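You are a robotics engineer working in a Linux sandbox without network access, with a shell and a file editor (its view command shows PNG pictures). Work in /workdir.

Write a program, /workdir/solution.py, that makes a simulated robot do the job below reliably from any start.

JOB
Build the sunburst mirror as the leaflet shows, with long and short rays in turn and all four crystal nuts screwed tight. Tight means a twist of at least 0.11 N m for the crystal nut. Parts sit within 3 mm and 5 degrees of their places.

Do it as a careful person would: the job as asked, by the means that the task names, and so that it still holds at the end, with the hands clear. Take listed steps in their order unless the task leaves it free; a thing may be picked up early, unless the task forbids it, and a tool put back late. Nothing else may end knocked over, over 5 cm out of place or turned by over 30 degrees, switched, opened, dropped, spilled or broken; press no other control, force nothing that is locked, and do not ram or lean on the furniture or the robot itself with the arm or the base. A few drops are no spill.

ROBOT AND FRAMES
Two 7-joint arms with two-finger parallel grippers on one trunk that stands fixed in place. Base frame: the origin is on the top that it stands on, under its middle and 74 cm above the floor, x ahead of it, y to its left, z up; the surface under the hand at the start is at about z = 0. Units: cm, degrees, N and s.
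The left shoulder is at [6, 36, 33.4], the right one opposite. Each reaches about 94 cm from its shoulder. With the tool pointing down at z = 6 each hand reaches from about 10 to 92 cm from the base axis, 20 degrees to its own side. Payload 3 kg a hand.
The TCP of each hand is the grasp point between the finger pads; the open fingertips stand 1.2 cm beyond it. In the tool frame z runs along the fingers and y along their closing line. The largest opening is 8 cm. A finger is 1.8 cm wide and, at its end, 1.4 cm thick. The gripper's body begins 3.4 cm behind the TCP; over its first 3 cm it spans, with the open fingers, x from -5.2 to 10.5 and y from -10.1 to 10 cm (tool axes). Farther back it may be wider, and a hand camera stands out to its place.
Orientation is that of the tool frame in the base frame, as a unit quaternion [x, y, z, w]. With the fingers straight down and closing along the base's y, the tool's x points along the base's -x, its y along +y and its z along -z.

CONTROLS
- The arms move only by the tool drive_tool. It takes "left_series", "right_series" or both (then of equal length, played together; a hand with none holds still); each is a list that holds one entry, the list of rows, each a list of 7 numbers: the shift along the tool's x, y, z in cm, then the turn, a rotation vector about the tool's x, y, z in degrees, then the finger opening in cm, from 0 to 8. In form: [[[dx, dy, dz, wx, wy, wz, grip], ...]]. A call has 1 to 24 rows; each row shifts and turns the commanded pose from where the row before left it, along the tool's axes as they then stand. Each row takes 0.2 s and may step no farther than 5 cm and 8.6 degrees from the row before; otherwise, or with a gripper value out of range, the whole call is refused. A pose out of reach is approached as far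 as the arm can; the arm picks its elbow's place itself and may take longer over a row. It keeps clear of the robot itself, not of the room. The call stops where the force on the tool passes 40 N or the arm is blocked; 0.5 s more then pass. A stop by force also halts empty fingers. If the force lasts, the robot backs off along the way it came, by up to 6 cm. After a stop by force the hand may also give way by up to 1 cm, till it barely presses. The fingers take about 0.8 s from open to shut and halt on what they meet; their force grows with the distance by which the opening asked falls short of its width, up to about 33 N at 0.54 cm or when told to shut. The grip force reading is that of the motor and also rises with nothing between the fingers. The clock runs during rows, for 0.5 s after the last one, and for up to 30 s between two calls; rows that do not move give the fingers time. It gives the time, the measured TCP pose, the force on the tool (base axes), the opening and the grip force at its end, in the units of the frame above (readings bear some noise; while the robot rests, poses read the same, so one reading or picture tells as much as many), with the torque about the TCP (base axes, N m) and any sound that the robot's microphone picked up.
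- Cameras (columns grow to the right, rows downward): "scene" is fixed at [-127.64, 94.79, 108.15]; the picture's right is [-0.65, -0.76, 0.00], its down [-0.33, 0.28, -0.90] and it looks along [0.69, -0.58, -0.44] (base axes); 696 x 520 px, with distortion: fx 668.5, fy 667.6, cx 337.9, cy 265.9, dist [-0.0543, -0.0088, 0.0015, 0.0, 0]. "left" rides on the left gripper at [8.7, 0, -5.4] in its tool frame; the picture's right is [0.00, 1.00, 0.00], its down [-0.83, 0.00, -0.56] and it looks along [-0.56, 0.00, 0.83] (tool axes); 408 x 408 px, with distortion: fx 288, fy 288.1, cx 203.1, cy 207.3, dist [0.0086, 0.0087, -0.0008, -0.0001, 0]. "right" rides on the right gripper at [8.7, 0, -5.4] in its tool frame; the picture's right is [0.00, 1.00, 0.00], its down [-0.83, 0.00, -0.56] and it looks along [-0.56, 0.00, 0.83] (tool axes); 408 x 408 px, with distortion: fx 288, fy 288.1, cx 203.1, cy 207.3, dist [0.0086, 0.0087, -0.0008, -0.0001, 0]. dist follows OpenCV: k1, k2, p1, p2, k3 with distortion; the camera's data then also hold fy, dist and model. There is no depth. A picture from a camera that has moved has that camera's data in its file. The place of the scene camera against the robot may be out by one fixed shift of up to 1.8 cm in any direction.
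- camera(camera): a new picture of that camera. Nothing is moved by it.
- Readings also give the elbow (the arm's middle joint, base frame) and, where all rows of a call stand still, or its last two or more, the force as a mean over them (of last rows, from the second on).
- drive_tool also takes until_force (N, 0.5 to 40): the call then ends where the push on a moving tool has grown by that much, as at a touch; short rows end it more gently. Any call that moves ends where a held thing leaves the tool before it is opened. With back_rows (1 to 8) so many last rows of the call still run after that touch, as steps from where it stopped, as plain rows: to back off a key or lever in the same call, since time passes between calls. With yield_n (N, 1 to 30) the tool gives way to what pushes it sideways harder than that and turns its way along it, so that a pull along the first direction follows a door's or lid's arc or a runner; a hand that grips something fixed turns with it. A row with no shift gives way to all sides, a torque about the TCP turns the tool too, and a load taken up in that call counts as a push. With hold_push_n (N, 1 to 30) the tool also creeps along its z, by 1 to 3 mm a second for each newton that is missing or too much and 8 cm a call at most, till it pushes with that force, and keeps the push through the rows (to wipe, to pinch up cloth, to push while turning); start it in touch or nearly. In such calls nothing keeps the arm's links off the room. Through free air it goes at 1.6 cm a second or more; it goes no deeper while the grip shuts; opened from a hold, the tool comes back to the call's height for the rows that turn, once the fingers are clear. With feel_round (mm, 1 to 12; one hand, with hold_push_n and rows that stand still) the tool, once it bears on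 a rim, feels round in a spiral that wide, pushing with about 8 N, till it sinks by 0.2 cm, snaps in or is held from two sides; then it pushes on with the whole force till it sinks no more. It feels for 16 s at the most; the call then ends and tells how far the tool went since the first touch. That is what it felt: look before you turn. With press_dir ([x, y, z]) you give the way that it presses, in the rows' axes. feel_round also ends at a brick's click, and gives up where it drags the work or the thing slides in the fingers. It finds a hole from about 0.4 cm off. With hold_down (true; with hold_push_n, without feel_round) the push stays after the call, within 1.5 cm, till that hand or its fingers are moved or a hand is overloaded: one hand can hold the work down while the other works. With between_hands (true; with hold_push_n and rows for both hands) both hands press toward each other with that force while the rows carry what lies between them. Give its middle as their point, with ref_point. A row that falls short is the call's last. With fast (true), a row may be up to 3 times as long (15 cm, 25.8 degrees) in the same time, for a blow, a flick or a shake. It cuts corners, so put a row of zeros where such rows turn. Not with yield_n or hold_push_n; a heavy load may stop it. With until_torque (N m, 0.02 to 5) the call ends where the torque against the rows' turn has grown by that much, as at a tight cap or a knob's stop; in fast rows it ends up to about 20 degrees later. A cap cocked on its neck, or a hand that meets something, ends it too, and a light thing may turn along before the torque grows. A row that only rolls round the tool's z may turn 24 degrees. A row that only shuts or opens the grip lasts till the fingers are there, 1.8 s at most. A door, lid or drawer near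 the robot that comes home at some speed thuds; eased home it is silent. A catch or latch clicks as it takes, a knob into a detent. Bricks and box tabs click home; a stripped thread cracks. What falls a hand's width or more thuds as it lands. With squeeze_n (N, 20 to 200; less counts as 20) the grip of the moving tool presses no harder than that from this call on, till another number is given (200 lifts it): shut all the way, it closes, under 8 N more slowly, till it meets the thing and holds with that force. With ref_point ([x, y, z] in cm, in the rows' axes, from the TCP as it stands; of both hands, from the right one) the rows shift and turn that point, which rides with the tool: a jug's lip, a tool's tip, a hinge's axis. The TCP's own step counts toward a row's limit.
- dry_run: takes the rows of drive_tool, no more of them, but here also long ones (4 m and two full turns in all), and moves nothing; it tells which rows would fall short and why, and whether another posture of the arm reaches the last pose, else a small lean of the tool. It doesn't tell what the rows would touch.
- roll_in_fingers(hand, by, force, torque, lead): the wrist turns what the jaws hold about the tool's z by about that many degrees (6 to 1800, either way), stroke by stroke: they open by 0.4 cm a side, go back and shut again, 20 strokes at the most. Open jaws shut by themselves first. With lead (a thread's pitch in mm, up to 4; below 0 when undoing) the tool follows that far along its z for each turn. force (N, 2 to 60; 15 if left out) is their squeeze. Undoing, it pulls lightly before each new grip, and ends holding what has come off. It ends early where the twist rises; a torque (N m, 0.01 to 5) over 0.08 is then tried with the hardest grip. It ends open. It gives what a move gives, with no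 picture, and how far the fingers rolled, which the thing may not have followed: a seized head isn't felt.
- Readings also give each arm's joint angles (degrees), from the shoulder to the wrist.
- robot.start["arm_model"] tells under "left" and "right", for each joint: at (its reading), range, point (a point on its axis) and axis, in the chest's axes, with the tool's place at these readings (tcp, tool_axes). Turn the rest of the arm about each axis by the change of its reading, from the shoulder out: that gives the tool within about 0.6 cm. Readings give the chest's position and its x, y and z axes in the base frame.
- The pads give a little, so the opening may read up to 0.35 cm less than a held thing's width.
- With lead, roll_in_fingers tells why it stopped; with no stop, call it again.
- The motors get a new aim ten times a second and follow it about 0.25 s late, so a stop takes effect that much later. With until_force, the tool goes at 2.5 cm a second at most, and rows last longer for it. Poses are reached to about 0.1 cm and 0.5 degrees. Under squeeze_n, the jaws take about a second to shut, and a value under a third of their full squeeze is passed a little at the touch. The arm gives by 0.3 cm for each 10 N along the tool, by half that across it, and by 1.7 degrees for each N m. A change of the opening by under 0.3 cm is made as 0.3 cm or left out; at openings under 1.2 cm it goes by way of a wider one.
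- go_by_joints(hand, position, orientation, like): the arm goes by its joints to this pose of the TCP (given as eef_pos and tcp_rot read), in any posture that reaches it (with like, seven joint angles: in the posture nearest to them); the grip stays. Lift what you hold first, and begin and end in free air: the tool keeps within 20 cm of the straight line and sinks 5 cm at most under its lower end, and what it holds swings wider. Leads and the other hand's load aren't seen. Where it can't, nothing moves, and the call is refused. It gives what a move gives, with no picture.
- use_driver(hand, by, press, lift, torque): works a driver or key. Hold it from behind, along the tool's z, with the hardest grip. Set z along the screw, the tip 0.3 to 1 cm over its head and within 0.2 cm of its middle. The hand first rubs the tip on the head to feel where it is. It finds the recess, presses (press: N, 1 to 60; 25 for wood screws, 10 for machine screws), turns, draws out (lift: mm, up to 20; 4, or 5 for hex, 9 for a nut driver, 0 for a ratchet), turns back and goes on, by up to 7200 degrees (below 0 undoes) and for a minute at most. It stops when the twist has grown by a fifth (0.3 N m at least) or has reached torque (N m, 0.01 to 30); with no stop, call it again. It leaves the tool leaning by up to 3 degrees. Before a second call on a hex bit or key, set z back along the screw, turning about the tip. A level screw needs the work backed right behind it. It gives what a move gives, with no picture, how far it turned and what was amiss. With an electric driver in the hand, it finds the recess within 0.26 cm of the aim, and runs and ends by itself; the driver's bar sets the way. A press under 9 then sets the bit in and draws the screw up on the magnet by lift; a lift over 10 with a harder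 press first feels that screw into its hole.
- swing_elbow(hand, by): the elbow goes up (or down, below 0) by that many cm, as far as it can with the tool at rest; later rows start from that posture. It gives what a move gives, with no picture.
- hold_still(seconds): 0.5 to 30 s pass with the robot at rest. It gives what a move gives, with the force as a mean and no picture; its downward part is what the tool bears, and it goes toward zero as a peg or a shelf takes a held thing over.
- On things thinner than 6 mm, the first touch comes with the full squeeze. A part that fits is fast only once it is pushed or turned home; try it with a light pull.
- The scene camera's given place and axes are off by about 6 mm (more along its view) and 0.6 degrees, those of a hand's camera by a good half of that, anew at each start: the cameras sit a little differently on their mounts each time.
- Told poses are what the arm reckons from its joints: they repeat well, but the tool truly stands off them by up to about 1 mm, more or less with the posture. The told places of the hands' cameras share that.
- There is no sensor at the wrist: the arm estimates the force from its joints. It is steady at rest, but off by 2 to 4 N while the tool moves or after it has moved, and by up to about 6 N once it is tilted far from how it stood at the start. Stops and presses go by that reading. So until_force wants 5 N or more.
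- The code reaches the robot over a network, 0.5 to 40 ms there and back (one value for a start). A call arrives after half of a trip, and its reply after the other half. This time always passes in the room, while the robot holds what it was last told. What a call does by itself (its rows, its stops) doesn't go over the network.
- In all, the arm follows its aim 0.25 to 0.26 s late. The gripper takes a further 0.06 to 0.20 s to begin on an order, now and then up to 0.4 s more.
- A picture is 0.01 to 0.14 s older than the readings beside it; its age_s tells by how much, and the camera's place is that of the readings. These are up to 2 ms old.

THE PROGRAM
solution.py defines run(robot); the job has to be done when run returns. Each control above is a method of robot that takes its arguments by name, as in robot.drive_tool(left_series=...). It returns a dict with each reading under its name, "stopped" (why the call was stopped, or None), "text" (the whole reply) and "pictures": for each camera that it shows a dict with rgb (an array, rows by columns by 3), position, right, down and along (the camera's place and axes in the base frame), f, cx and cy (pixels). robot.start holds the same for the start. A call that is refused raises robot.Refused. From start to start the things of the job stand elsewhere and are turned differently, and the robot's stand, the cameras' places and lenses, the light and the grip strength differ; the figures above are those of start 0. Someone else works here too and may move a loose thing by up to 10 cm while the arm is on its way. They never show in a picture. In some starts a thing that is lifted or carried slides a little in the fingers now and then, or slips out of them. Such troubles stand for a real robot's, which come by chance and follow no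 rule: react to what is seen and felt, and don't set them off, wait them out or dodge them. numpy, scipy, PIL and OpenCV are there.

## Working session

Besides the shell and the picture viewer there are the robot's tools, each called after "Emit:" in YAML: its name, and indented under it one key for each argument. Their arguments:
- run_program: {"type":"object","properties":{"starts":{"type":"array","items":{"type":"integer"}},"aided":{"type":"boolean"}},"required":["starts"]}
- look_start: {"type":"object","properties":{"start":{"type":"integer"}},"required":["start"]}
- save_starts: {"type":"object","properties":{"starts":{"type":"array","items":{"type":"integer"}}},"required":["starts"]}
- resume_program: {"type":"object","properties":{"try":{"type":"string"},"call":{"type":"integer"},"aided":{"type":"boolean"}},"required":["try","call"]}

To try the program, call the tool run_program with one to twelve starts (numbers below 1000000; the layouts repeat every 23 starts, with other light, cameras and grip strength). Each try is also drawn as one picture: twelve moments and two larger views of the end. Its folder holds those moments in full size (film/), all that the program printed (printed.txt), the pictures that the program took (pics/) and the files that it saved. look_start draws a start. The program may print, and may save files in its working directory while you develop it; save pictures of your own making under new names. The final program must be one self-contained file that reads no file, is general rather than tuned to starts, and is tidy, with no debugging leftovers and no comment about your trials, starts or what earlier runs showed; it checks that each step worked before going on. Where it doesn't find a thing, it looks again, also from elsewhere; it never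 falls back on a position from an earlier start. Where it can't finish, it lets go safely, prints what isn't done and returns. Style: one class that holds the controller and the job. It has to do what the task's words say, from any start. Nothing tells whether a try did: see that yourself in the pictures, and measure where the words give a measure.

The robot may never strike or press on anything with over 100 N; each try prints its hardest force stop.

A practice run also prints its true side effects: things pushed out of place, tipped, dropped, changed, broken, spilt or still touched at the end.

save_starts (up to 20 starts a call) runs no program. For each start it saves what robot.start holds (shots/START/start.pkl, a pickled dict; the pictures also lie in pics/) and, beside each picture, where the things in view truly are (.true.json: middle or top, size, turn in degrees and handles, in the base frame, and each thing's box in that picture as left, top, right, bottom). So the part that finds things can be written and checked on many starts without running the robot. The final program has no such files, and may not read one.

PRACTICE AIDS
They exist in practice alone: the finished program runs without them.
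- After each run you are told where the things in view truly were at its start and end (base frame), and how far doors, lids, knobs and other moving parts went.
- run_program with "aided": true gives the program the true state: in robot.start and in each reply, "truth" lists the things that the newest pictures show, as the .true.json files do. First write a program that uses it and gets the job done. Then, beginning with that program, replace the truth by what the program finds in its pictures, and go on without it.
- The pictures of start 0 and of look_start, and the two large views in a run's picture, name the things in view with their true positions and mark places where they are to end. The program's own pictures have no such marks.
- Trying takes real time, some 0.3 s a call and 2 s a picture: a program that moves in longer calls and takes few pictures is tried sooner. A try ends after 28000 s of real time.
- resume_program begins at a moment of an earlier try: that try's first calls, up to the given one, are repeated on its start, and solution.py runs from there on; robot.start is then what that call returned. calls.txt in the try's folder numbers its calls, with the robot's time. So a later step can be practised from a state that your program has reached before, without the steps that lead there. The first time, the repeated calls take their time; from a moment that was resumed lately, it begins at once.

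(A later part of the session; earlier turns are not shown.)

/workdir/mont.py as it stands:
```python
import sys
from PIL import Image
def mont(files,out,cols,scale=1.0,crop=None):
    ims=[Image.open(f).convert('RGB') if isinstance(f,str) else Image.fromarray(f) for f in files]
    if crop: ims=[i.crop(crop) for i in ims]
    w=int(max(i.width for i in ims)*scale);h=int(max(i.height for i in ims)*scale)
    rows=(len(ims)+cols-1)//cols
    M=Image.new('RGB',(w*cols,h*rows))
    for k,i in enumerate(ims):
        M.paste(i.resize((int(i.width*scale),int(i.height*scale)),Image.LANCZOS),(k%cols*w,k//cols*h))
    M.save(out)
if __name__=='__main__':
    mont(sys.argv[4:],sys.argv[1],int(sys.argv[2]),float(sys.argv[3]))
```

View /workdir/v/a.png

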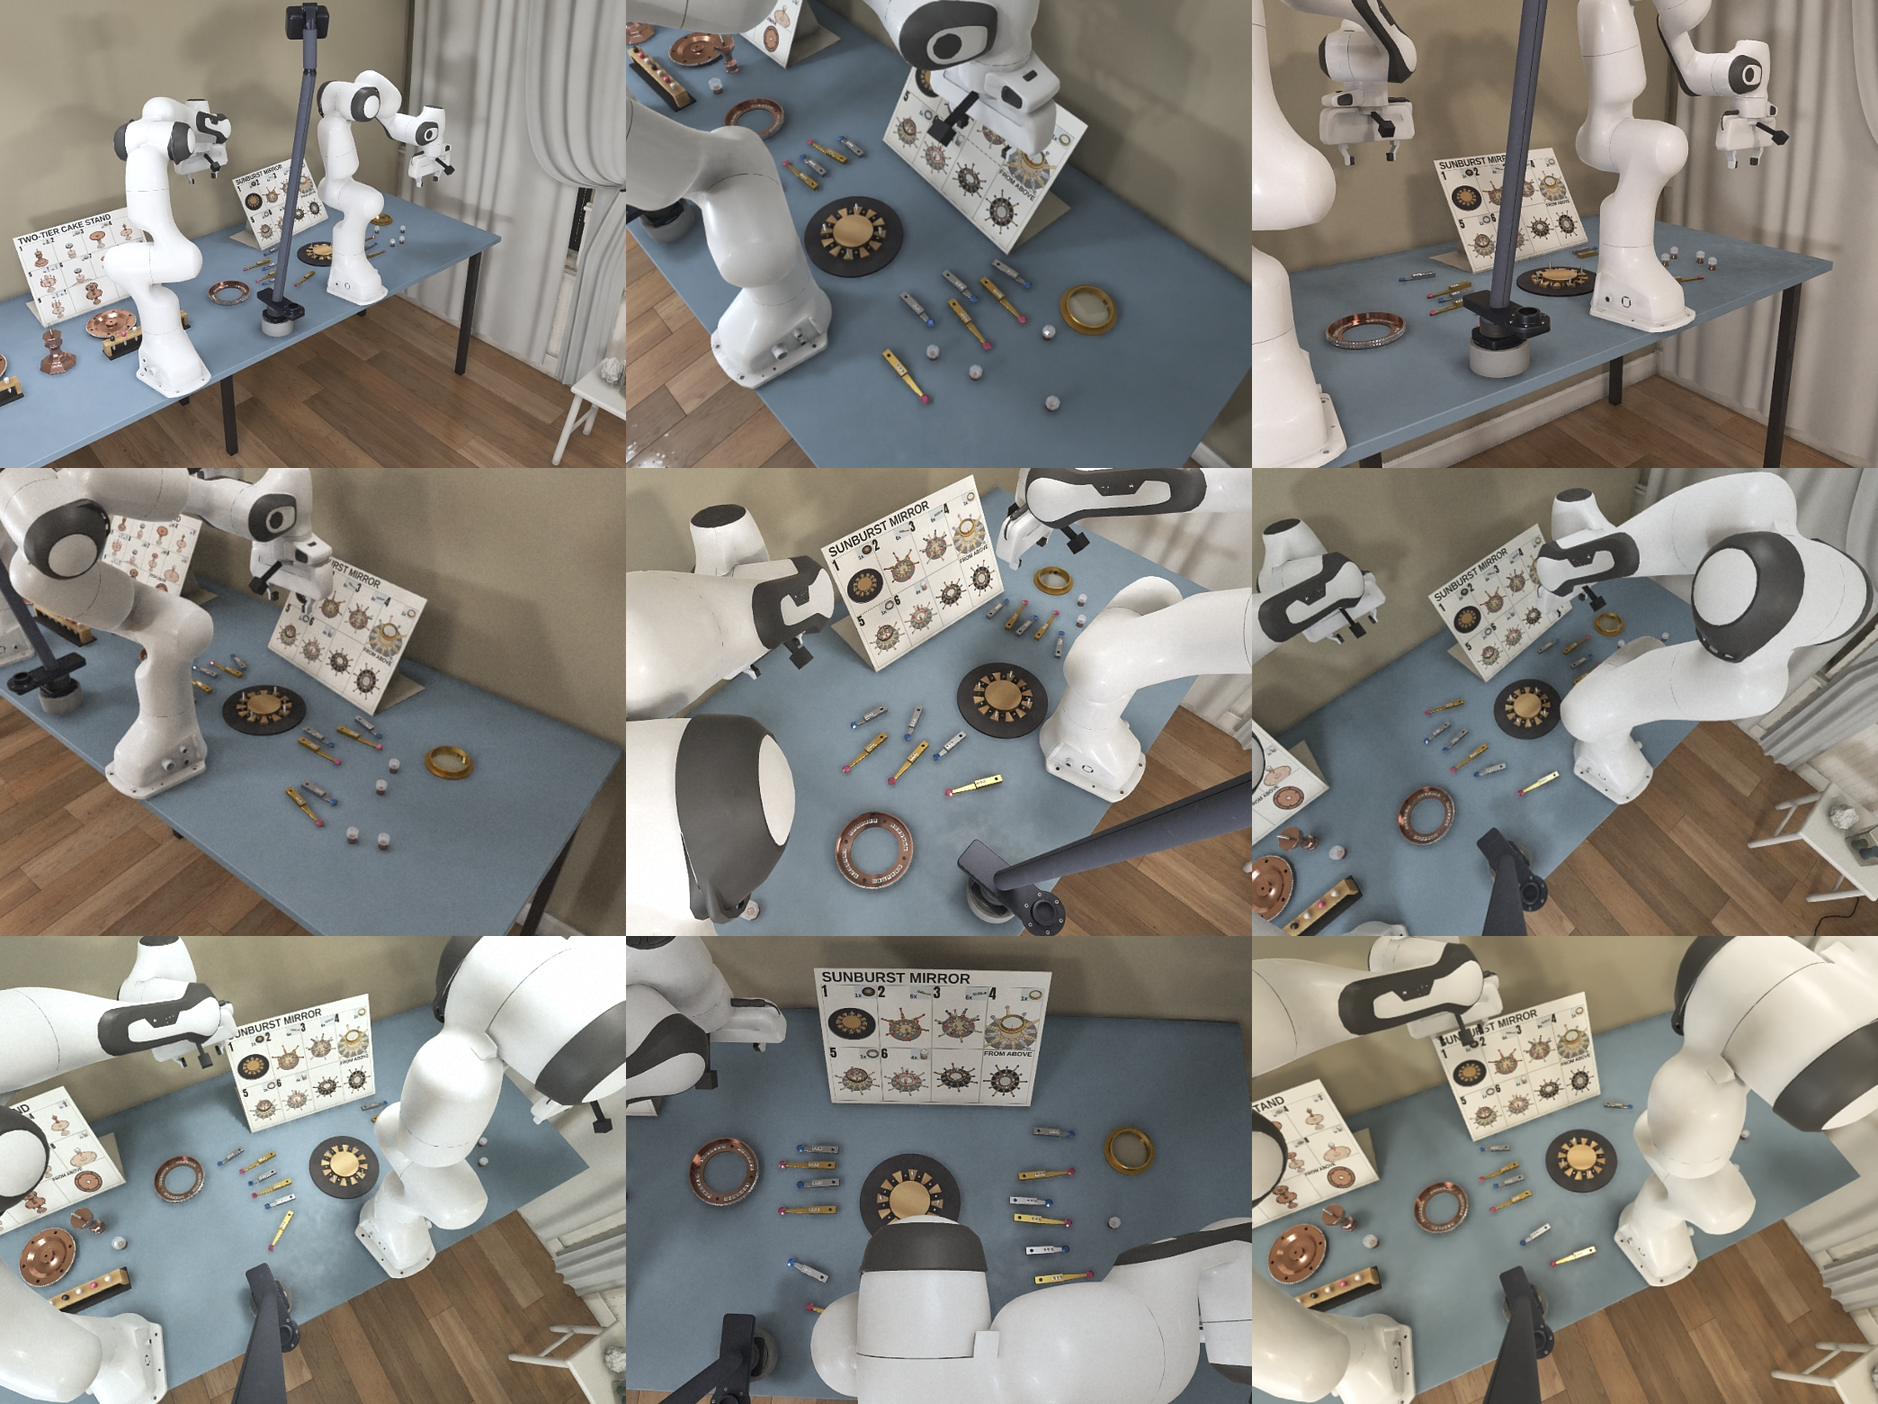

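View /workdir/v/b.png

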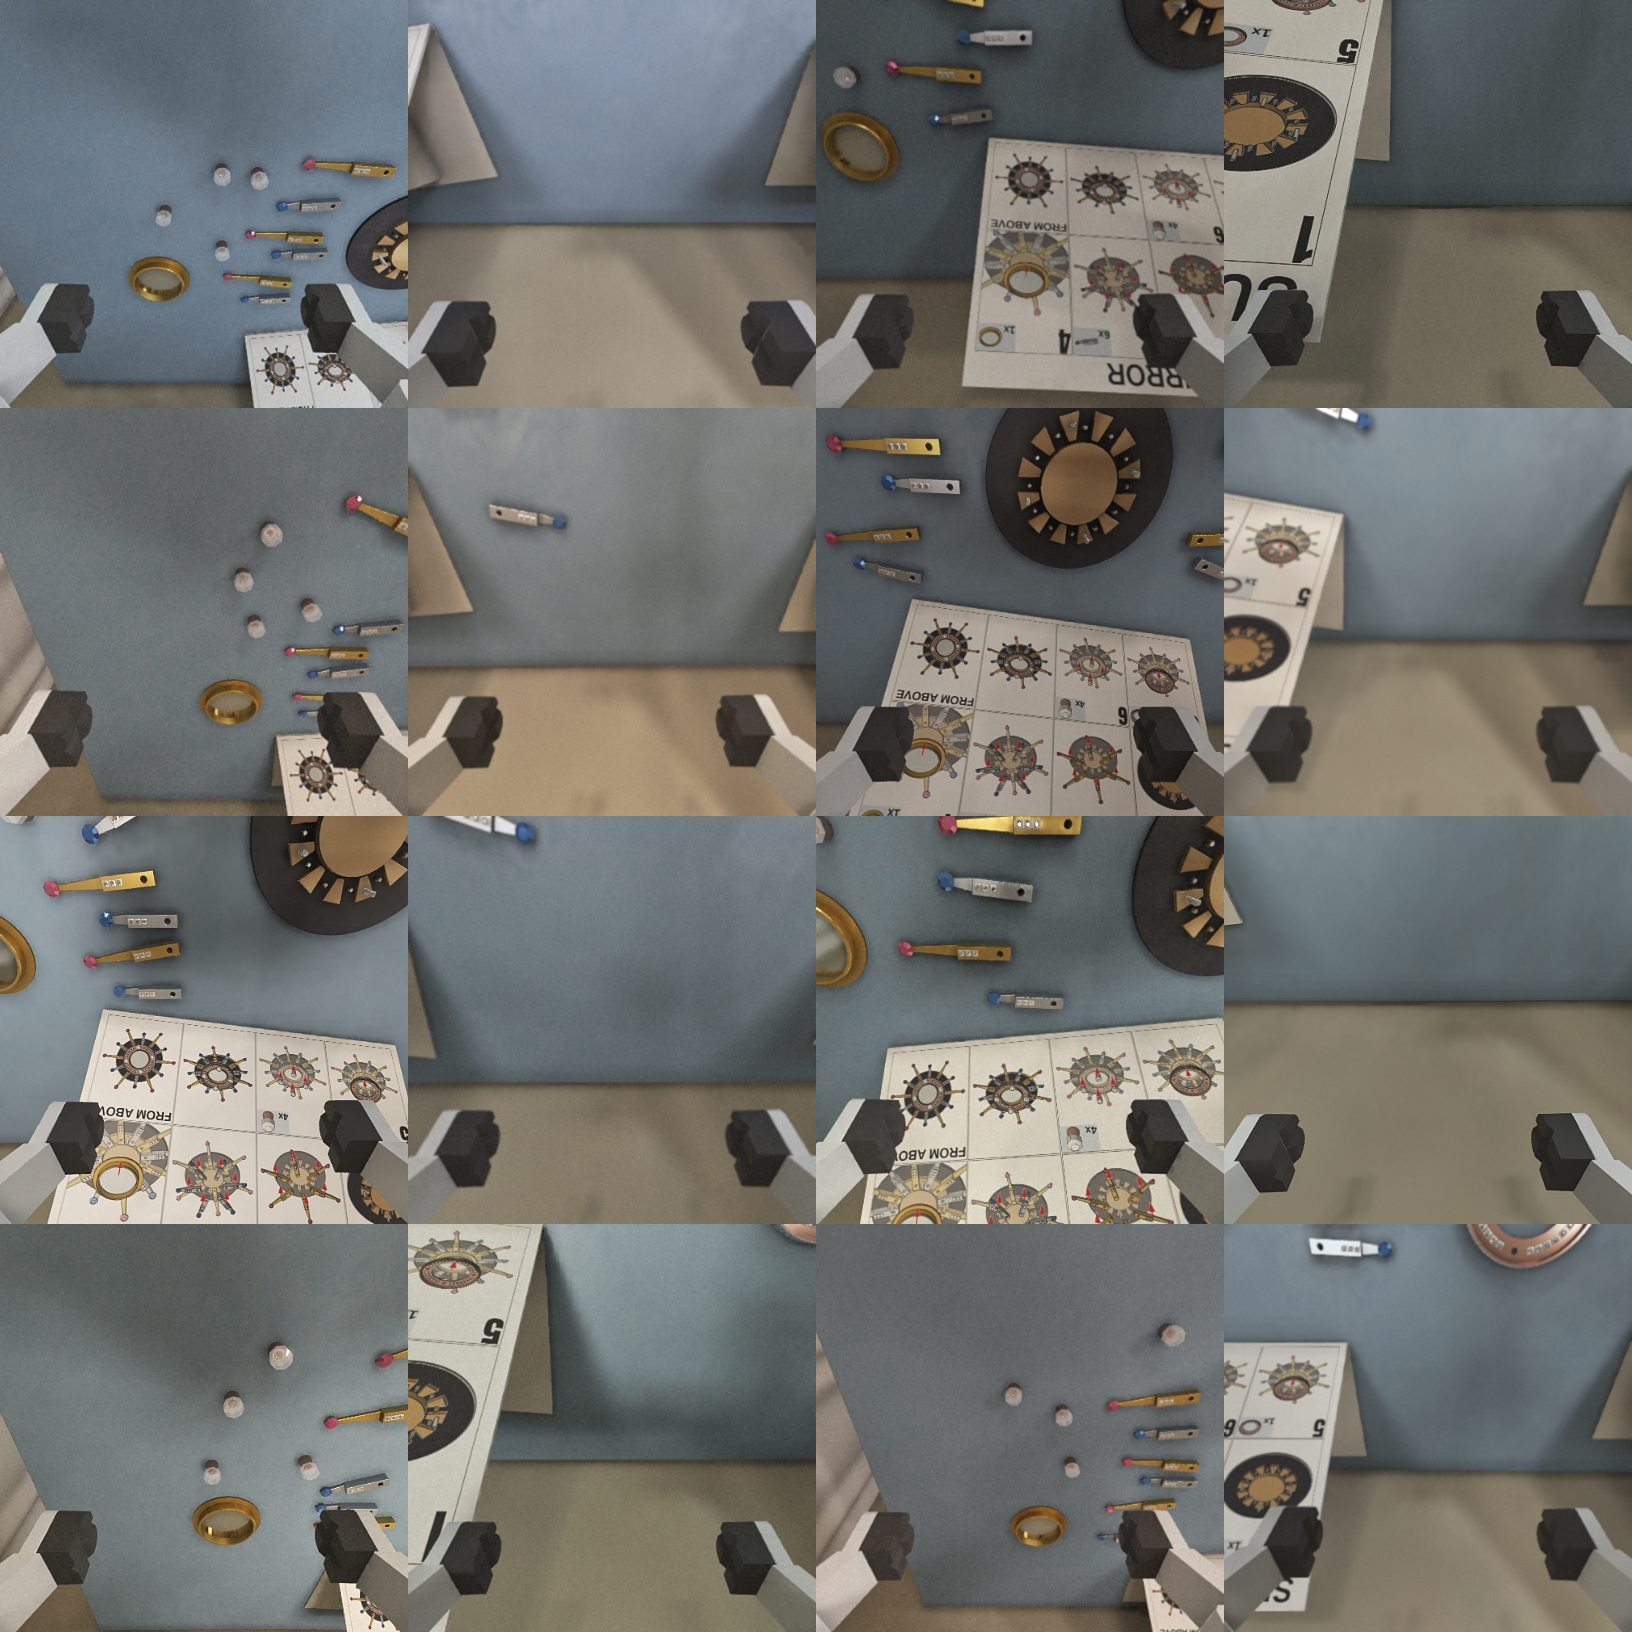

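```bash
cd /workdir; cat > lay.py <<'E'
import json,pickle,numpy as np
from PIL import Image,ImageDraw
W=Image.new('RGB',(4*480,6*300),'white');D=ImageDraw.Draw(W)
allr={}
for s in range(23):
    d=pickle.load(open(f'shots/{s}/start.pkl','rb'))
    th={}
    for c in ['scene','left','right']:
        for t in json.load(open(f'shots/{s}/pics/000_{c}.true.json'))['things']:
            th[(t['name'],tuple(t['centre']))]=t
    ox,oy=s%4*480,s//4*300
    P=lambda x,y:(ox+(35-y)*3.5,oy+290-(x+5)*3.5)
    D.rectangle([ox,oy,ox+479,oy+299],outline='gray');D.text((ox+3,oy+3),str(s),fill='black')
    for k,t in th.items():
        allr.setdefault(t['name'],[]).append(t['centre']+[t['yaw']]+t['size'])
        c=np.array(t['centre'][:2]);a=np.radians(t['yaw']);u=np.array([np.cos(a),np.sin(a)]);v=np.array([-u[1],u[0]])
        L,Wd=t['size'][0]/2,t['size'][1]/2
        if abs(L-Wd)<.01:
            p=P(*c);D.ellipse([p[0]-L*3.5,p[1]-L*3.5,p[0]+L*3.5,p[1]+L*3.5],outline='blue')
        else: D.polygon([P(*(c+i*L*u+j*Wd*v)) for i,j in[(1,1),(1,-1),(-1,-1),(-1,1)]],outline='red' if 'gold' in t['name'] else 'green')
    for h in['left','right']:
        p=P(*d[h+'_eef_pos'][:2]);D.text(p,h[0].upper()+'%d'%d[h+'_eef_pos'][2],fill='black')
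    p=P(6,-36);D.ellipse([p[0]-30,p[1]-30,p[0]+30,p[1]+30],outline='black')
    print(s,d['left_eef_pos'],d['right_eef_pos'],d['right_joint angles'],d['pictures']['right']['f'],d['pictures']['right']['dist'])
W.save('v/lay.png')
for k,v in allr.items():
    v=np.array(v);print(k,len(v),v.min(0),v.max(0))
E
python3 lay.py
```

```text
0 [53.07, -7.69, 33.92] [6.87, -77.99, 28.85] [-87.0, -19.0, -1.8, 145.9, -0.7, 53.1, -88.2] 288.0 [ 0.0086  0.0087 -0.0008 -0.0001  0.    ]
1 [60.69, -10.31, 27.83] [38.4, -50.77, 34.41] [-22.8, -35.2, -1.5, 150.3, -1.0, 64.9, -23.6] 288.0 [ 0.0086  0.0087 -0.0008 -0.0001  0.    ]
2 [48.5, -0.26, 30.06] [6.94, -77.91, 26.88] [-89.3, -17.3, 0.5, 147.4, 0.2, 50.0, -89.0] 288.0 [ 0.0086  0.0087 -0.0008 -0.0001  0.    ]
3 [51.21, -8.96, 33.64] [33.56, -45.89, 30.18] [5.0, -50.8, -24.1, 163.3, -20.2, 66.3, -2.4] 288.0 [ 0.0086  0.0087 -0.0008 -0.0001  0.    ]
4 [51.74, -0.83, 24.91] [32.17, -49.47, 27.98] [-0.1, -49.7, -28.0, 165.3, -23.9, 62.9, -7.7] 288.0 [ 0.0086  0.0087 -0.0008 -0.0001  0.    ]
5 [64.94, -5.63, 25.79] [34.76, -51.17, 24.33] [1.1, -37.8, -31.7, 163.9, -24.1, 52.1, -9.5] 288.0 [ 0.0086  0.0087 -0.0008 -0.0001  0.    ]
6 [56.96, -7.65, 26.08] [6.88, -77.95, 23.9] [-89.7, -14.1, 0.9, 149.4, 0.3, 44.8, -89.0] 288.0 [ 0.0086  0.0087 -0.0008 -0.0001  0.    ]
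7 [48.48, -0.84, 32.67] [6.85, -77.99, 29.17] [-79.5, -19.5, -9.1, 145.5, -3.7, 53.8, -85.8] 288.0 [ 0.0086  0.0087 -0.0008 -0.0001  0.    ]
8 [54.87, -8.93, 32.5] [6.83, -78.0, 32.47] [-85.7, -21.7, -3.0, 142.6, -1.3, 59.0, -87.8] 288.0 [ 0.0086  0.0087 -0.0008 -0.0001  0.    ]
9 [52.94, -5.94, 30.99] [6.88, -77.99, 27.33] [-89.2, -17.7, 0.4, 147.0, 0.2, 50.6, -88.9] 288.0 [ 0.0086  0.0087 -0.0008 -0.0001  0.    ]
10 [60.13, -8.61, 28.91] [6.87, -77.99, 26.52] [-89.4, -16.9, 0.6, 147.6, 0.2, 49.2, -89.0] 288.0 [ 0.0086  0.0087 -0.0008 -0.0001  0.    ]
11 [53.96, -5.94, 32.6] [6.85, -78.0, 34.59] [-87.4, -22.9, -1.3, 140.4, -0.6, 62.4, -88.3] 288.0 [ 0.0086  0.0087 -0.0008 -0.0001  0.    ]
12 [65.57, -1.67, 31.08] [6.84, -77.99, 34.57] [-87.4, -22.8, -1.3, 140.4, -0.6, 62.4, -88.3] 288.0 [ 0.0086  0.0087 -0.0008 -0.0001  0.    ]
13 [64.23, -5.18, 28.92] [6.87, -77.98, 32.96] [-85.7, -22.0, -3.0, 142.1, -1.3, 59.9, -87.8] 288.0 [ 0.0086  0.0087 -0.0008 -0.0001  0.    ]
14 [66.29, -6.49, 24.5] [6.85, -78.0, 27.16] [-89.3, -17.5, 0.4, 147.2, 0.2, 50.3, -89.0] 288.0 [ 0.0086  0.0087 -0.0008 -0.0001  0.    ]
15 [57.35, -5.74, 31.26] [6.89, -78.0, 25.58] [-89.5, -15.9, 0.7, 148.3, 0.3, 47.5, -89.1] 288.0 [ 0.0086  0.0087 -0.0008 -0.0001  0.    ]
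16 [54.85, 36.06, 27.73] [55.54, -7.18, 28.92] [26.1, 6.8, 4.3, 116.6, -0.6, 56.7, 30.7] 288.0 [ 0.0086  0.0087 -0.0008 -0.0001  0.    ]
17 [48.62, 42.23, 33.18] [62.26, -0.5, 28.74] [27.7, 22.6, 5.4, 94.3, -2.3, 63.2, 33.7] 288.0 [ 0.0086  0.0087 -0.0008 -0.0001  0.    ]
18 [52.63, -1.12, 29.46] [6.87, -77.95, 34.54] [-87.4, -22.9, -1.3, 140.4, -0.6, 62.5, -88.3] 288.0 [ 0.0086  0.0087 -0.0008 -0.0001  0.    ]
19 [58.05, -0.51, 23.9] [6.93, -77.94, 34.6] [-87.5, -22.9, -1.2, 140.5, -0.4, 62.5, -88.4] 288.0 [ 0.0086  0.0087 -0.0008 -0.0001  0.    ]
20 [42.03, 49.12, 34.57] [55.75, 5.08, 34.35] [35.9, 16.7, 4.1, 94.6, -1.3, 68.8, 40.4] 288.0 [ 0.0086  0.0087 -0.0008 -0.0001  0.    ]
21 [44.94, 34.85, 32.55] [60.43, -6.68, 29.97] [23.1, 13.7, 5.7, 105.5, -1.6, 60.9, 29.4] 288.0 [ 0.0086  0.0087 -0.0008 -0.0001  0.    ]
22 [55.41, -8.03, 29.62] [6.85, -77.96, 31.51] [-79.2, -21.3, -9.2, 143.4, -3.9, 57.7, -85.6] 288.0 [ 0.0086  0.0087 -0.0008 -0.0001  0.    ]
backing disc 23 [  23.9  -45.3    1.7 -123.    20.4   20.4    3.4] [ 31.3  24.9   1.7 -63.   20.4  20.4   3.4]
long gold ray 130 [   6.3  -69.8    0.6 -124.    11.8    1.5    1.2] [ 49.3  53.6   0.6 127.   11.8   1.5   1.2]
short silver ray 131 [  10.5  -69.8    0.6 -119.     8.8    1.5    1.2] [ 49.4  54.6   0.6 123.    8.8   1.5   1.2]
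gold-rimmed mirror 23 [  35.3  -85.7    0.8 -121.    10.7   10.7    1.6] [ 48.2 -12.6   0.8 -74.   10.7  10.7   1.6]
copper bezel 22 [  17.6   -2.1    0.8 -125.    14.4   14.4    1.6] [ 41.8  70.1   0.8 -51.   14.4  14.4   1.6]
crystal nut 38 [   6.1  -86.2    1.6 -122.     2.2    2.2    3.1] [ 39.4  -9.8   1.6 -52.    2.2   2.2   3.1]
sunburst leaflet 1 [ 57.7 -46.3  13.3 -83.   42.   19.3  26.5] [ 57.7 -46.3  13.3 -83.   42.   19.3  26.5]
```

View /workdir/v/lay.png

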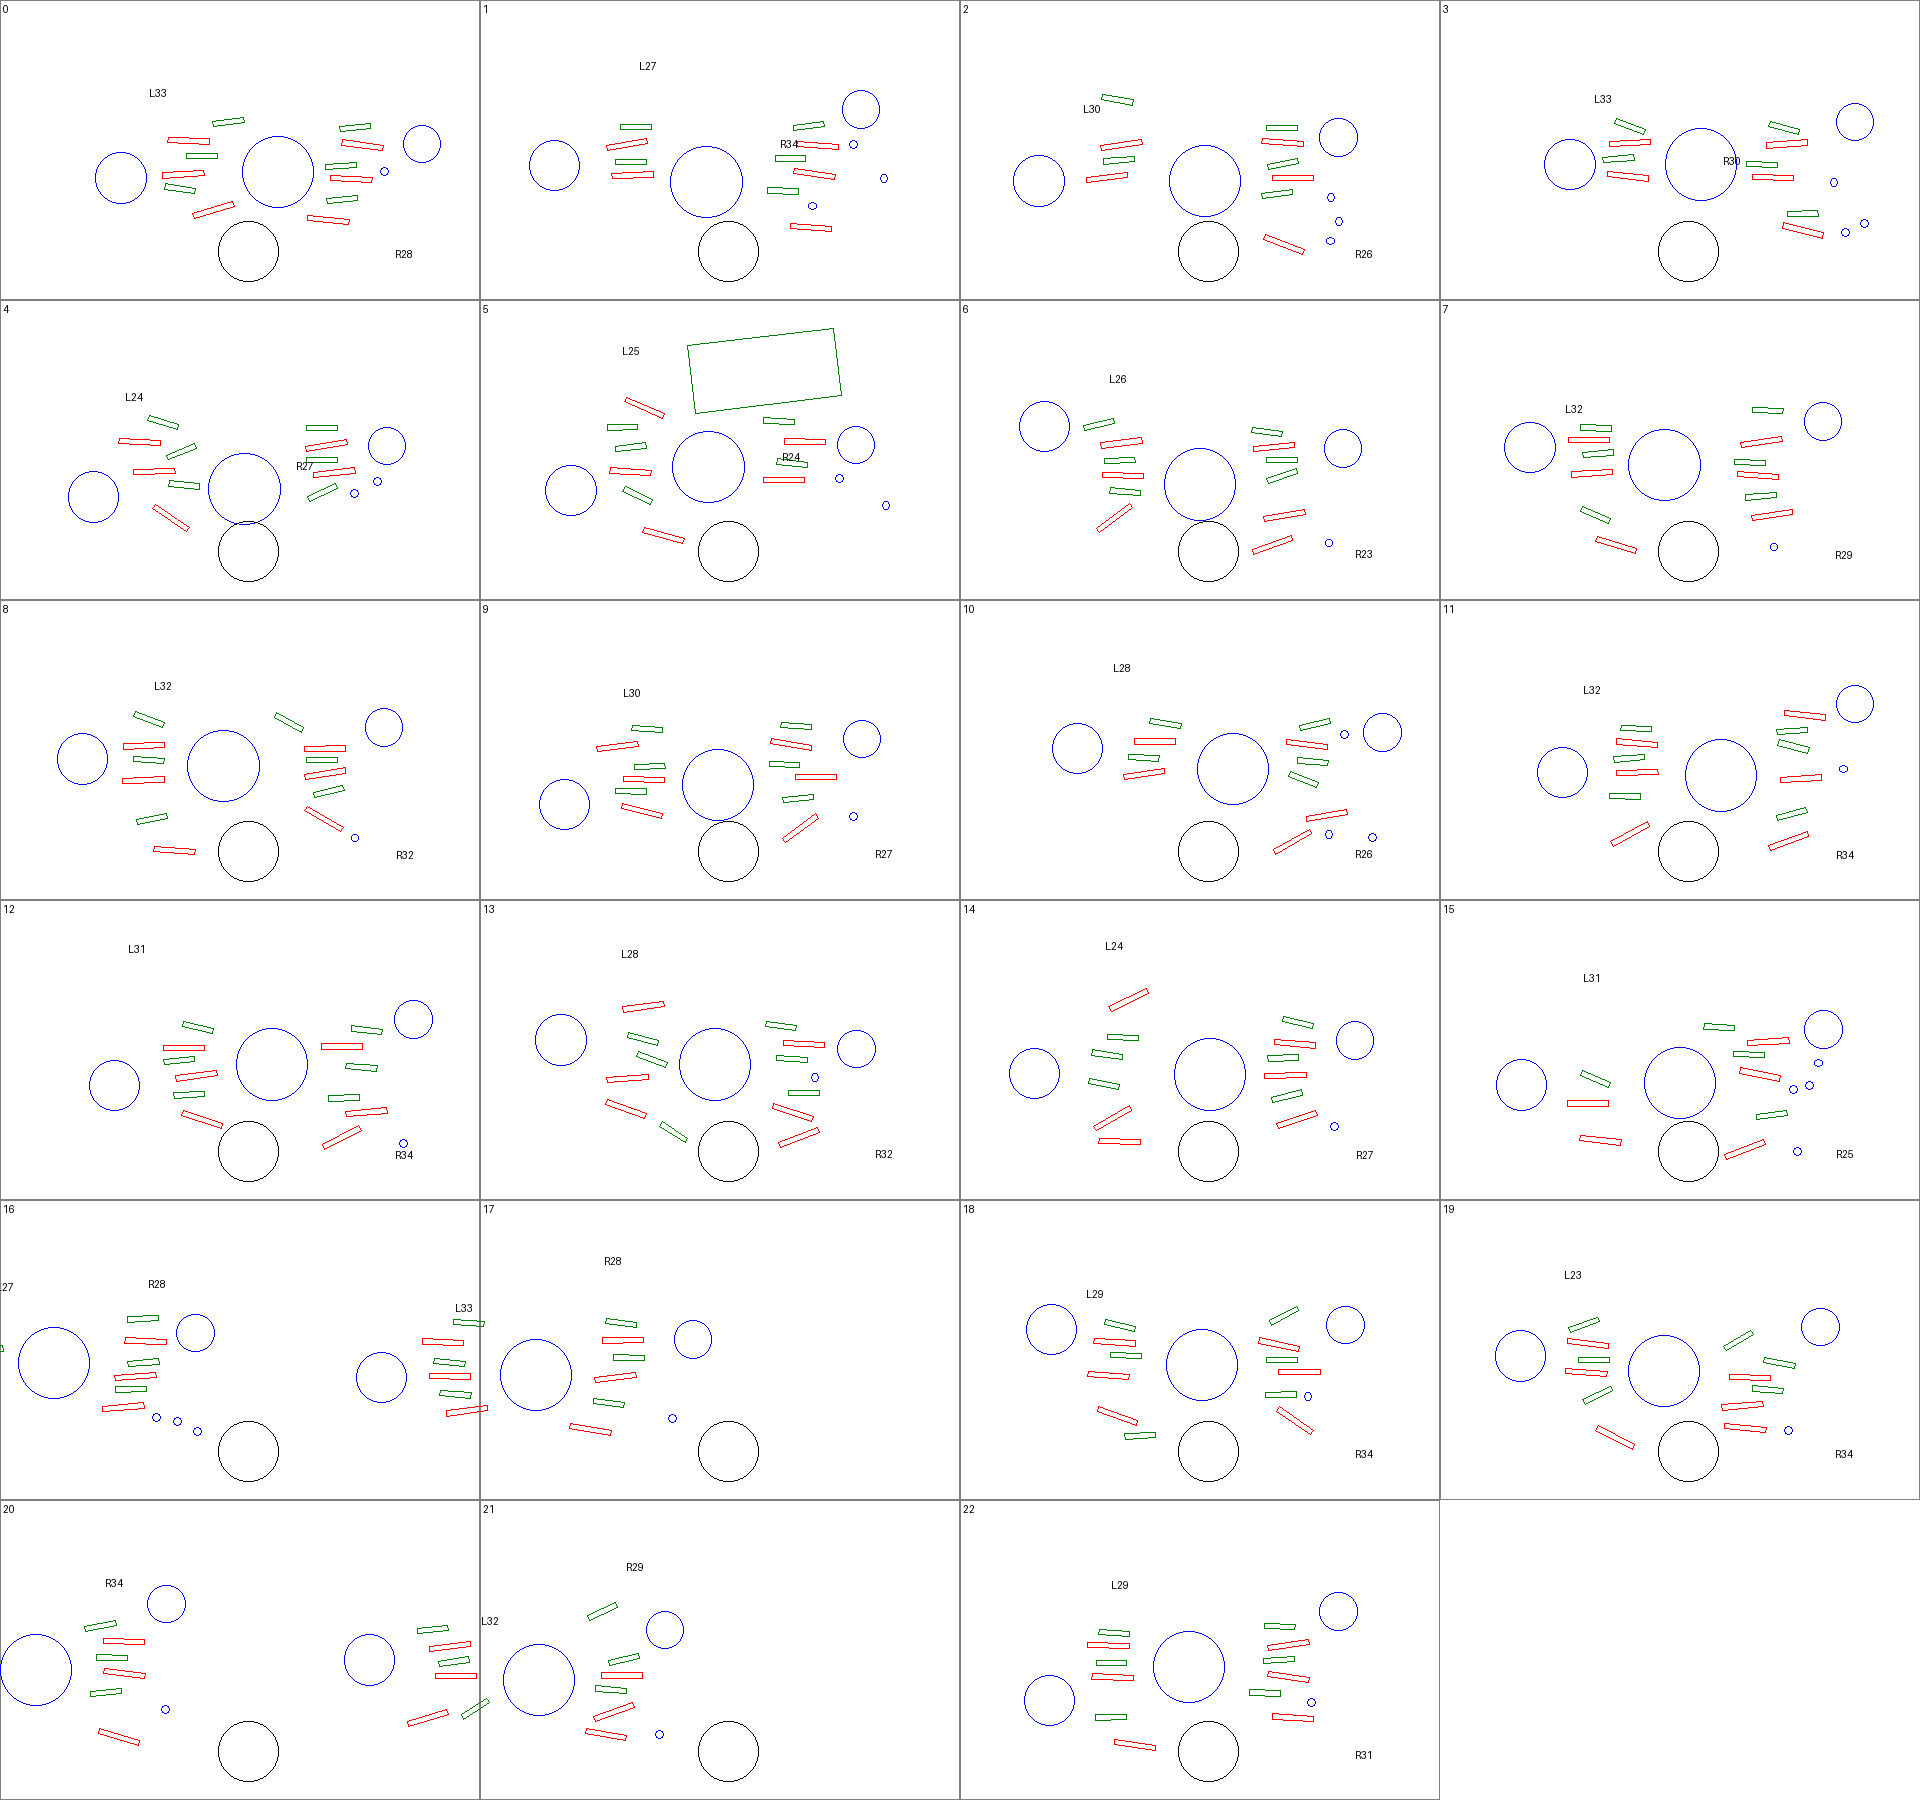

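```bash
cd /workdir; python3 mont.py v/a.png 3 0.9 $(for i in 16 17 20 21 9 10 11 12 13; do echo shots/$i/pics/000_scene.png; done)
python3 mont.py v/b.png 3 0.9 $(for i in 14 15 18 19 22; do echo shots/$i/pics/000_scene.png; done)
```

```text
(no output)
```

View /workdir/v/a.png

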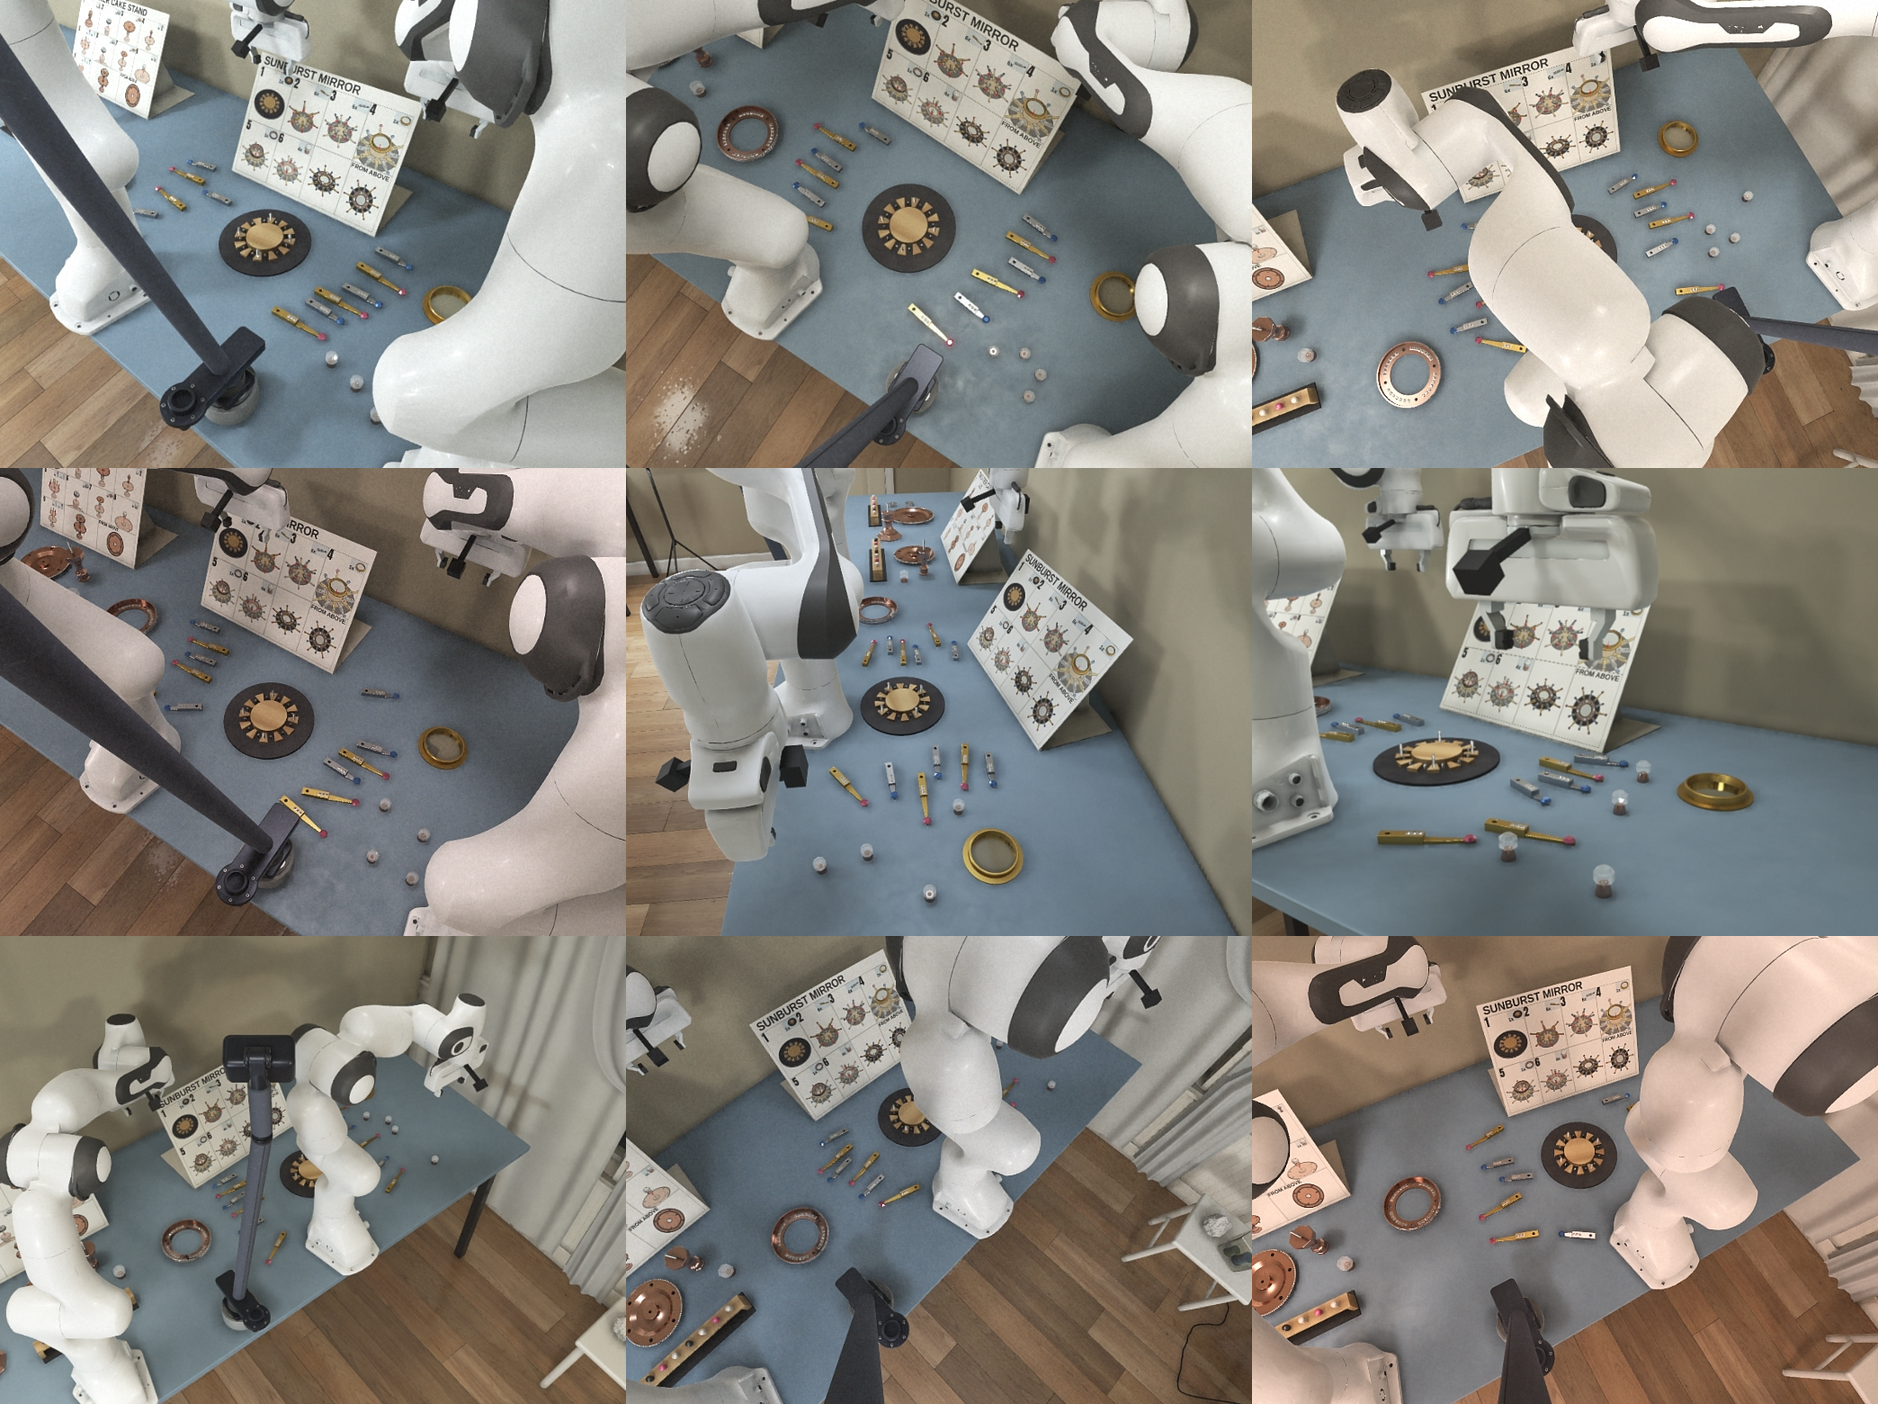

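```bash
cd /workdir; mkdir -p dev; cat > dev/xlib.py <<'E'
import numpy as np, pickle, time
from scipy.spatial.transform import Rotation as Rot
DOWN=np.diag([-1.,1,-1])
def Rz(a): return Rot.from_euler('z',a,degrees=True).as_matrix()
def Ry(a): return Rot.from_euler('y',a,degrees=True).as_matrix()
def Rx(a): return Rot.from_euler('x',a,degrees=True).as_matrix()
def down(yaw,pitch=0): return Rz(yaw)@Ry(pitch)@DOWN
class X:
    def __init__(s,robot):
        s.r=robot; s.last=robot.start; s.grip={h:robot.start[h+'_width'] for h in('left','right')}; s.log=[]
    def pose(s,h): return np.array(s.last[h+'_eef_pos']),Rot.from_quat(s.last[h+'_tcp_rot']).as_matrix()
    def rows(s,h,p,R,step=4.5,turn=8,grip=None):
        p0,R0=s.pose(h); rv=Rot.from_matrix(R0.T@R).as_rotvec(degrees=True)
        n=int(max(1,np.ceil(np.linalg.norm(p-p0)/step),np.ceil(np.linalg.norm(rv)/turn)))
        g=s.grip[h] if grip is None else grip
        rows=[];Rc=R0
        for i in range(n):
            rows.append([*map(float,Rc.T@(p-p0)/n),*map(float,rv/n),float(g)]);Rc=Rc@Rot.from_rotvec(rv/n,degrees=True).as_matrix()
        return rows
    def move(s,h,p,R=None,grip=None,step=4.5,turn=8,quiet=False,**k):
        p=np.array(p,float)
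        if R is None: R=s.pose(h)[1]
        if grip is not None: s.grip[h]=grip
        rows=s.rows(h,p,R,step,turn)
        for i in range(0,len(rows),24):
            s.last=s.r.drive_tool(**{h+'_series':[rows[i:i+24]]},**k)
            if s.last['stopped']: break
        p1,R1=s.pose(h)
        if not quiet: print(h,'to',p.round(2),'err',(p1-p).round(2),Rot.from_matrix(R.T@R1).as_rotvec(degrees=True).round(1),'F',s.last[h+'_force'],'w',s.last[h+'_width'],s.last[h+'_finger_force'],'q',s.last[h+'_joint angles'],'stop',s.last['stopped'],'t',s.last['time'])
        return s.last
    def joints(s,h,p,R,like=None):
        k={} if like is None else {'like':[float(v) for v in like]}
        try:
            s.last=s.r.go_by_joints(hand=h,position=[float(v) for v in p],orientation=[float(v) for v in Rot.from_matrix(R).as_quat()],**k)
            print(h,'joints',np.round(p,1),s.last[h+'_eef_pos'],s.last[h+'_joint angles'],s.last['stopped'],s.last['time'])
            return True
        except s.r.Refused as e:
            print('refused',e);return False
    def shot(s,c,tag=''):
        r=s.r.camera(camera=c); s.log.append((tag,c,{k:v for k,v in r.items()}))
        return r['pictures'][c]
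    def save(s):
        pickle.dump(s.log,open('log.pkl','wb'))
E
cat > dev/e1.py <<'E'
def run(robot):
    x=X(robot)
    t=time.time()
    r=x.move('right',[20,-72,30],down(0))
    print(r['text']); print(list(r['pictures']),time.time()-t)
    x.move('right',[38,-55,30],down(0))
    x.shot('right')
    print(x.log[-1][2]['text'])
    for y in [-66,-57,-48,-39]:
        x.move('right',[42,y,24],down(0,-20))
        x.shot('right')
    for y in [-39,-48,-57,-66]:
        x.move('right',[40,y,14],down(0,-10))
        x.shot('right')
    x.move('right',[35,-65,12],down(0,0))
    x.shot('right')
    x.move('right',[33,-65,6],down(0,0))
    x.shot('right')
    x.move('right',[33,-76,8],down(0,0))
    x.shot('right')
    x.move('right',[35,-85,8],down(0,0))
    x.shot('right')
    x.move('right',[35,-65,15],down(0,0))
    x.move('right',[35,-44.5,15],down(0,20))
    x.shot('right')
    x.move('right',[30,-44.5,9],down(0,20))
    x.shot('right')
    x.move('right',[28,-44.5,7],down(0,0))
    x.shot('right')
    x.move('left',[40,0,30],down(0,0))
    x.move('left',[28,0,10],down(0,10))
    x.shot('left')
    x.shot('scene')
    x.save()
E
cat dev/xlib.py dev/e1.py > solution.py
```

```text
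(no output)
```

Emit:
run_program:
  starts: [0]
  aided: true

```text
start 0: the program ran to its end; ended at 25 s after 38 calls; force stops 0; side effects: none; picture: runs/003_start0/film.png
truly, at the start (base frame, cm): backing disc middle [28.7, -44.5, 1.7], turned -92.0 degrees; long gold ray middle [17.9, -26.0, 0.6], turned 106.0 degrees; short silver ray middle [23.9, -16.4, 0.6], turned 81.0 degrees; long gold ray middle [28.1, -17.4, 0.6], turned 94.0 degrees; short silver ray middle [33.3, -22.8, 0.6], turned 91.0 degrees; long gold ray middle [37.6, -18.9, 0.6], turned 88.0 degrees; short silver ray middle [43.0, -30.3, 0.6], turned 97.0 degrees; long gold ray middle [15.0, -58.8, 0.6], turned -95.0 degrees; short silver ray middle [20.9, -62.8, 0.6], turned -85.0 degrees; long gold ray middle [26.7, -65.4, 0.6], turned -93.0 degrees; short silver ray middle [30.4, -62.4, 0.6], turned -86.0 degrees; long gold ray middle [36.4, -68.5, 0.6], turned -97.0 degrees; short silver ray middle [41.5, -66.5, 0.6], turned -84.0 degrees; gold-rimmed mirror middle [36.7, -85.5, 0.8], turned -112.0 degrees; copper bezel middle [27.0, 0.4, 0.8], turned -57.0 degrees; crystal nut middle [28.8, -74.8, 1.6], turned -54.0 degrees
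truly, at the end (base frame, cm): backing disc middle [28.7, -44.5, 1.7], turned -92.0 degrees; long gold ray middle [17.9, -26.0, 0.6], turned 106.0 degrees; short silver ray middle [23.9, -16.4, 0.6], turned 81.0 degrees; long gold ray middle [28.1, -17.4, 0.6], turned 94.0 degrees; short silver ray middle [33.3, -22.8, 0.6], turned 91.0 degrees; long gold ray middle [37.6, -18.9, 0.6], turned 88.0 degrees; short silver ray middle [43.0, -30.3, 0.6], turned 97.0 degrees; long gold ray middle [15.0, -58.8, 0.6], turned -95.0 degrees; short silver ray middle [20.9, -62.8, 0.6], turned -85.0 degrees; long gold ray middle [26.7, -65.4, 0.6], turned -93.0 degrees; gold-rimmed mirror middle [36.7, -85.5, 0.8], turned -112.0 degrees; copper bezel middle [27.0, 0.4, 0.8], turned -57.0 degrees; crystal nut middle [28.8, -74.8, 1.6], turned -54.0 degrees; crystal nut middle [15.4, -75.3, 1.6], turned -112.0 degrees; crystal nut middle [16.0, -70.5, 1.6], turned -83.0 degrees; sunburst leaflet middle [59.3, -47.0, 13.3], turned -81.0 degrees
.2 -0.1] F [-0.2, 1.3, -0.2] w 8.0 0.0 q [-46.6, -31.9, 33.5, 165.7, 47.7, 30.1, -54.0] stop None t 6.6
right to [ 42. -39.  24.] err [-0.03  0.02  0.02] [ 0.  -0.1  0.2] F [0.5, 0.2, -0.3] w 8.0 0.0 q [-37.4, -40.1, 42.5, 169.1, 52.9, 31.8, -40.9] stop None t 7.5
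right to [ 40. -39.  14.] err [0.   0.01 0.01] [-0.3 -0.1 -0.3] F [-0.9, -0.2, -0.1] w 8.0 0.0 q [-46.0, -17.8, 53.8, 169.3, 50.6, 17.2, -40.8] stop None t 8.7
right to [ 40. -48.  14.] err [-0.03 -0.08  0.02] [0.  0.2 0.1] F [-1.0, 1.1, -0.1] w 8.0 0.1 q [-56.3, -12.3, 44.8, 166.6, 40.7, 16.3, -50.0] stop None t 9.8
right to [ 40. -57.  14.] err [0.01 0.03 0.06] [ 0.3  0.  -0.3] F [0.7, 2.0, 0.2] w 8.0 0.0 q [-66.1, -5.0, 37.8, 160.6, 28.1, 16.2, -54.8] stop None t 10.8
right to [ 40. -66.  14.] err [-0.03  0.   -0.04] [-0.3  0.   0.3] F [0.3, 1.7, 0.6] w 8.0 0.0 q [-72.0, 3.8, 30.3, 150.8, 15.4, 19.3, -55.9] stop None t 11.9
right to [ 35. -65.  12.] err [ 0.   -0.07  0.  ] [ 0.1 -0.1 -0.3] F [0.3, 1.0, 0.9] w 8.0 0.1 q [-71.0, 2.4, 25.4, 154.5, -2.5, 23.3, -43.6] stop None t 12.8
right to [ 33. -65.   6.] err [ 0.01  0.13 -0.01] [ 0.1 -0.1  0.2] F [-1.2, 1.4, 1.0] w 8.0 0.1 q [-72.4, 13.4, 20.6, 155.2, -21.3, 12.9, -31.3] stop None t 13.8
right to [ 33. -76.   8.] err [-0.06 -0.09 -0.03] [-0.2 -0.1  0.2] F [1.3, 1.6, 0.1] w 8.0 0.0 q [-79.1, 18.8, 20.6, 139.9, -16.2, 23.4, -44.4] stop None t 14.9
right to [ 35. -85.   8.] err [ 0.06  0.05 -0.02] [ 0.   0.5 -0.3] F [0.7, 0.9, 1.4] w 8.0 0.1 q [-79.5, 28.9, 19.4, 122.1, -18.3, 31.9, -46.9] stop None t 16.0
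right to [ 35. -65.  15.] err [ 0.02 -0.01 -0.03] [0.2 0.  0.3] F [0.3, 1.0, -0.9] w 8.0 0.0 q [-75.2, -3.6, 30.9, 154.5, 3.5, 28.4, -47.0] stop None t 17.5
right to [ 35.  -44.5  15. ] err [-0.09  0.09  0.02] [ 0.3 -0.3  0.1] F [0.2, -0.3, 2.2] w 8.0 0.2 q [-59.1, -17.1, 48.6, 160.5, 10.1, 50.8, -21.8] stop None t 19.0
right to [ 30.  -44.5   9. ] err [ 0.   -0.05  0.01] [-0.2  0.  -0.2] F [0.7, 0.7, 1.1] w 8.0 0.0 q [-65.6, -9.6, 52.7, 169.1, 5.0, 36.4, -19.2] stop None t 19.9
right to [ 28.  -44.5   7. ] err [ 0.32 -0.03  0.27] [-0.1  2.9  0. ] F [1.5, 0.5, 0.6] w 8.0 0.2 q [-81.1, -57.2, 97.3, 173.9, 90.1, 57.5, -72.1] stop None t 21.5
left to [40.  0. 30.] err [-0.09  0.    0.03] [ 0.1 -0.1  0. ] F [-0.3, 0.3, -0.6] w 8.0 0.1 q [33.9, -7.2, 12.5, 131.6, 1.8, 55.3, 45.3] stop None t 23.0
left to [28.  0. 10.] err [-0.03  0.05 -0.03] [ 0.1 -0.  -0.1] F [0.9, -0.7, 0.9] w 8.0 0.1 q [38.4, 8.8, 18.2, 148.5, 11.6, 29.1, 46.2] stop None t 24.7
```

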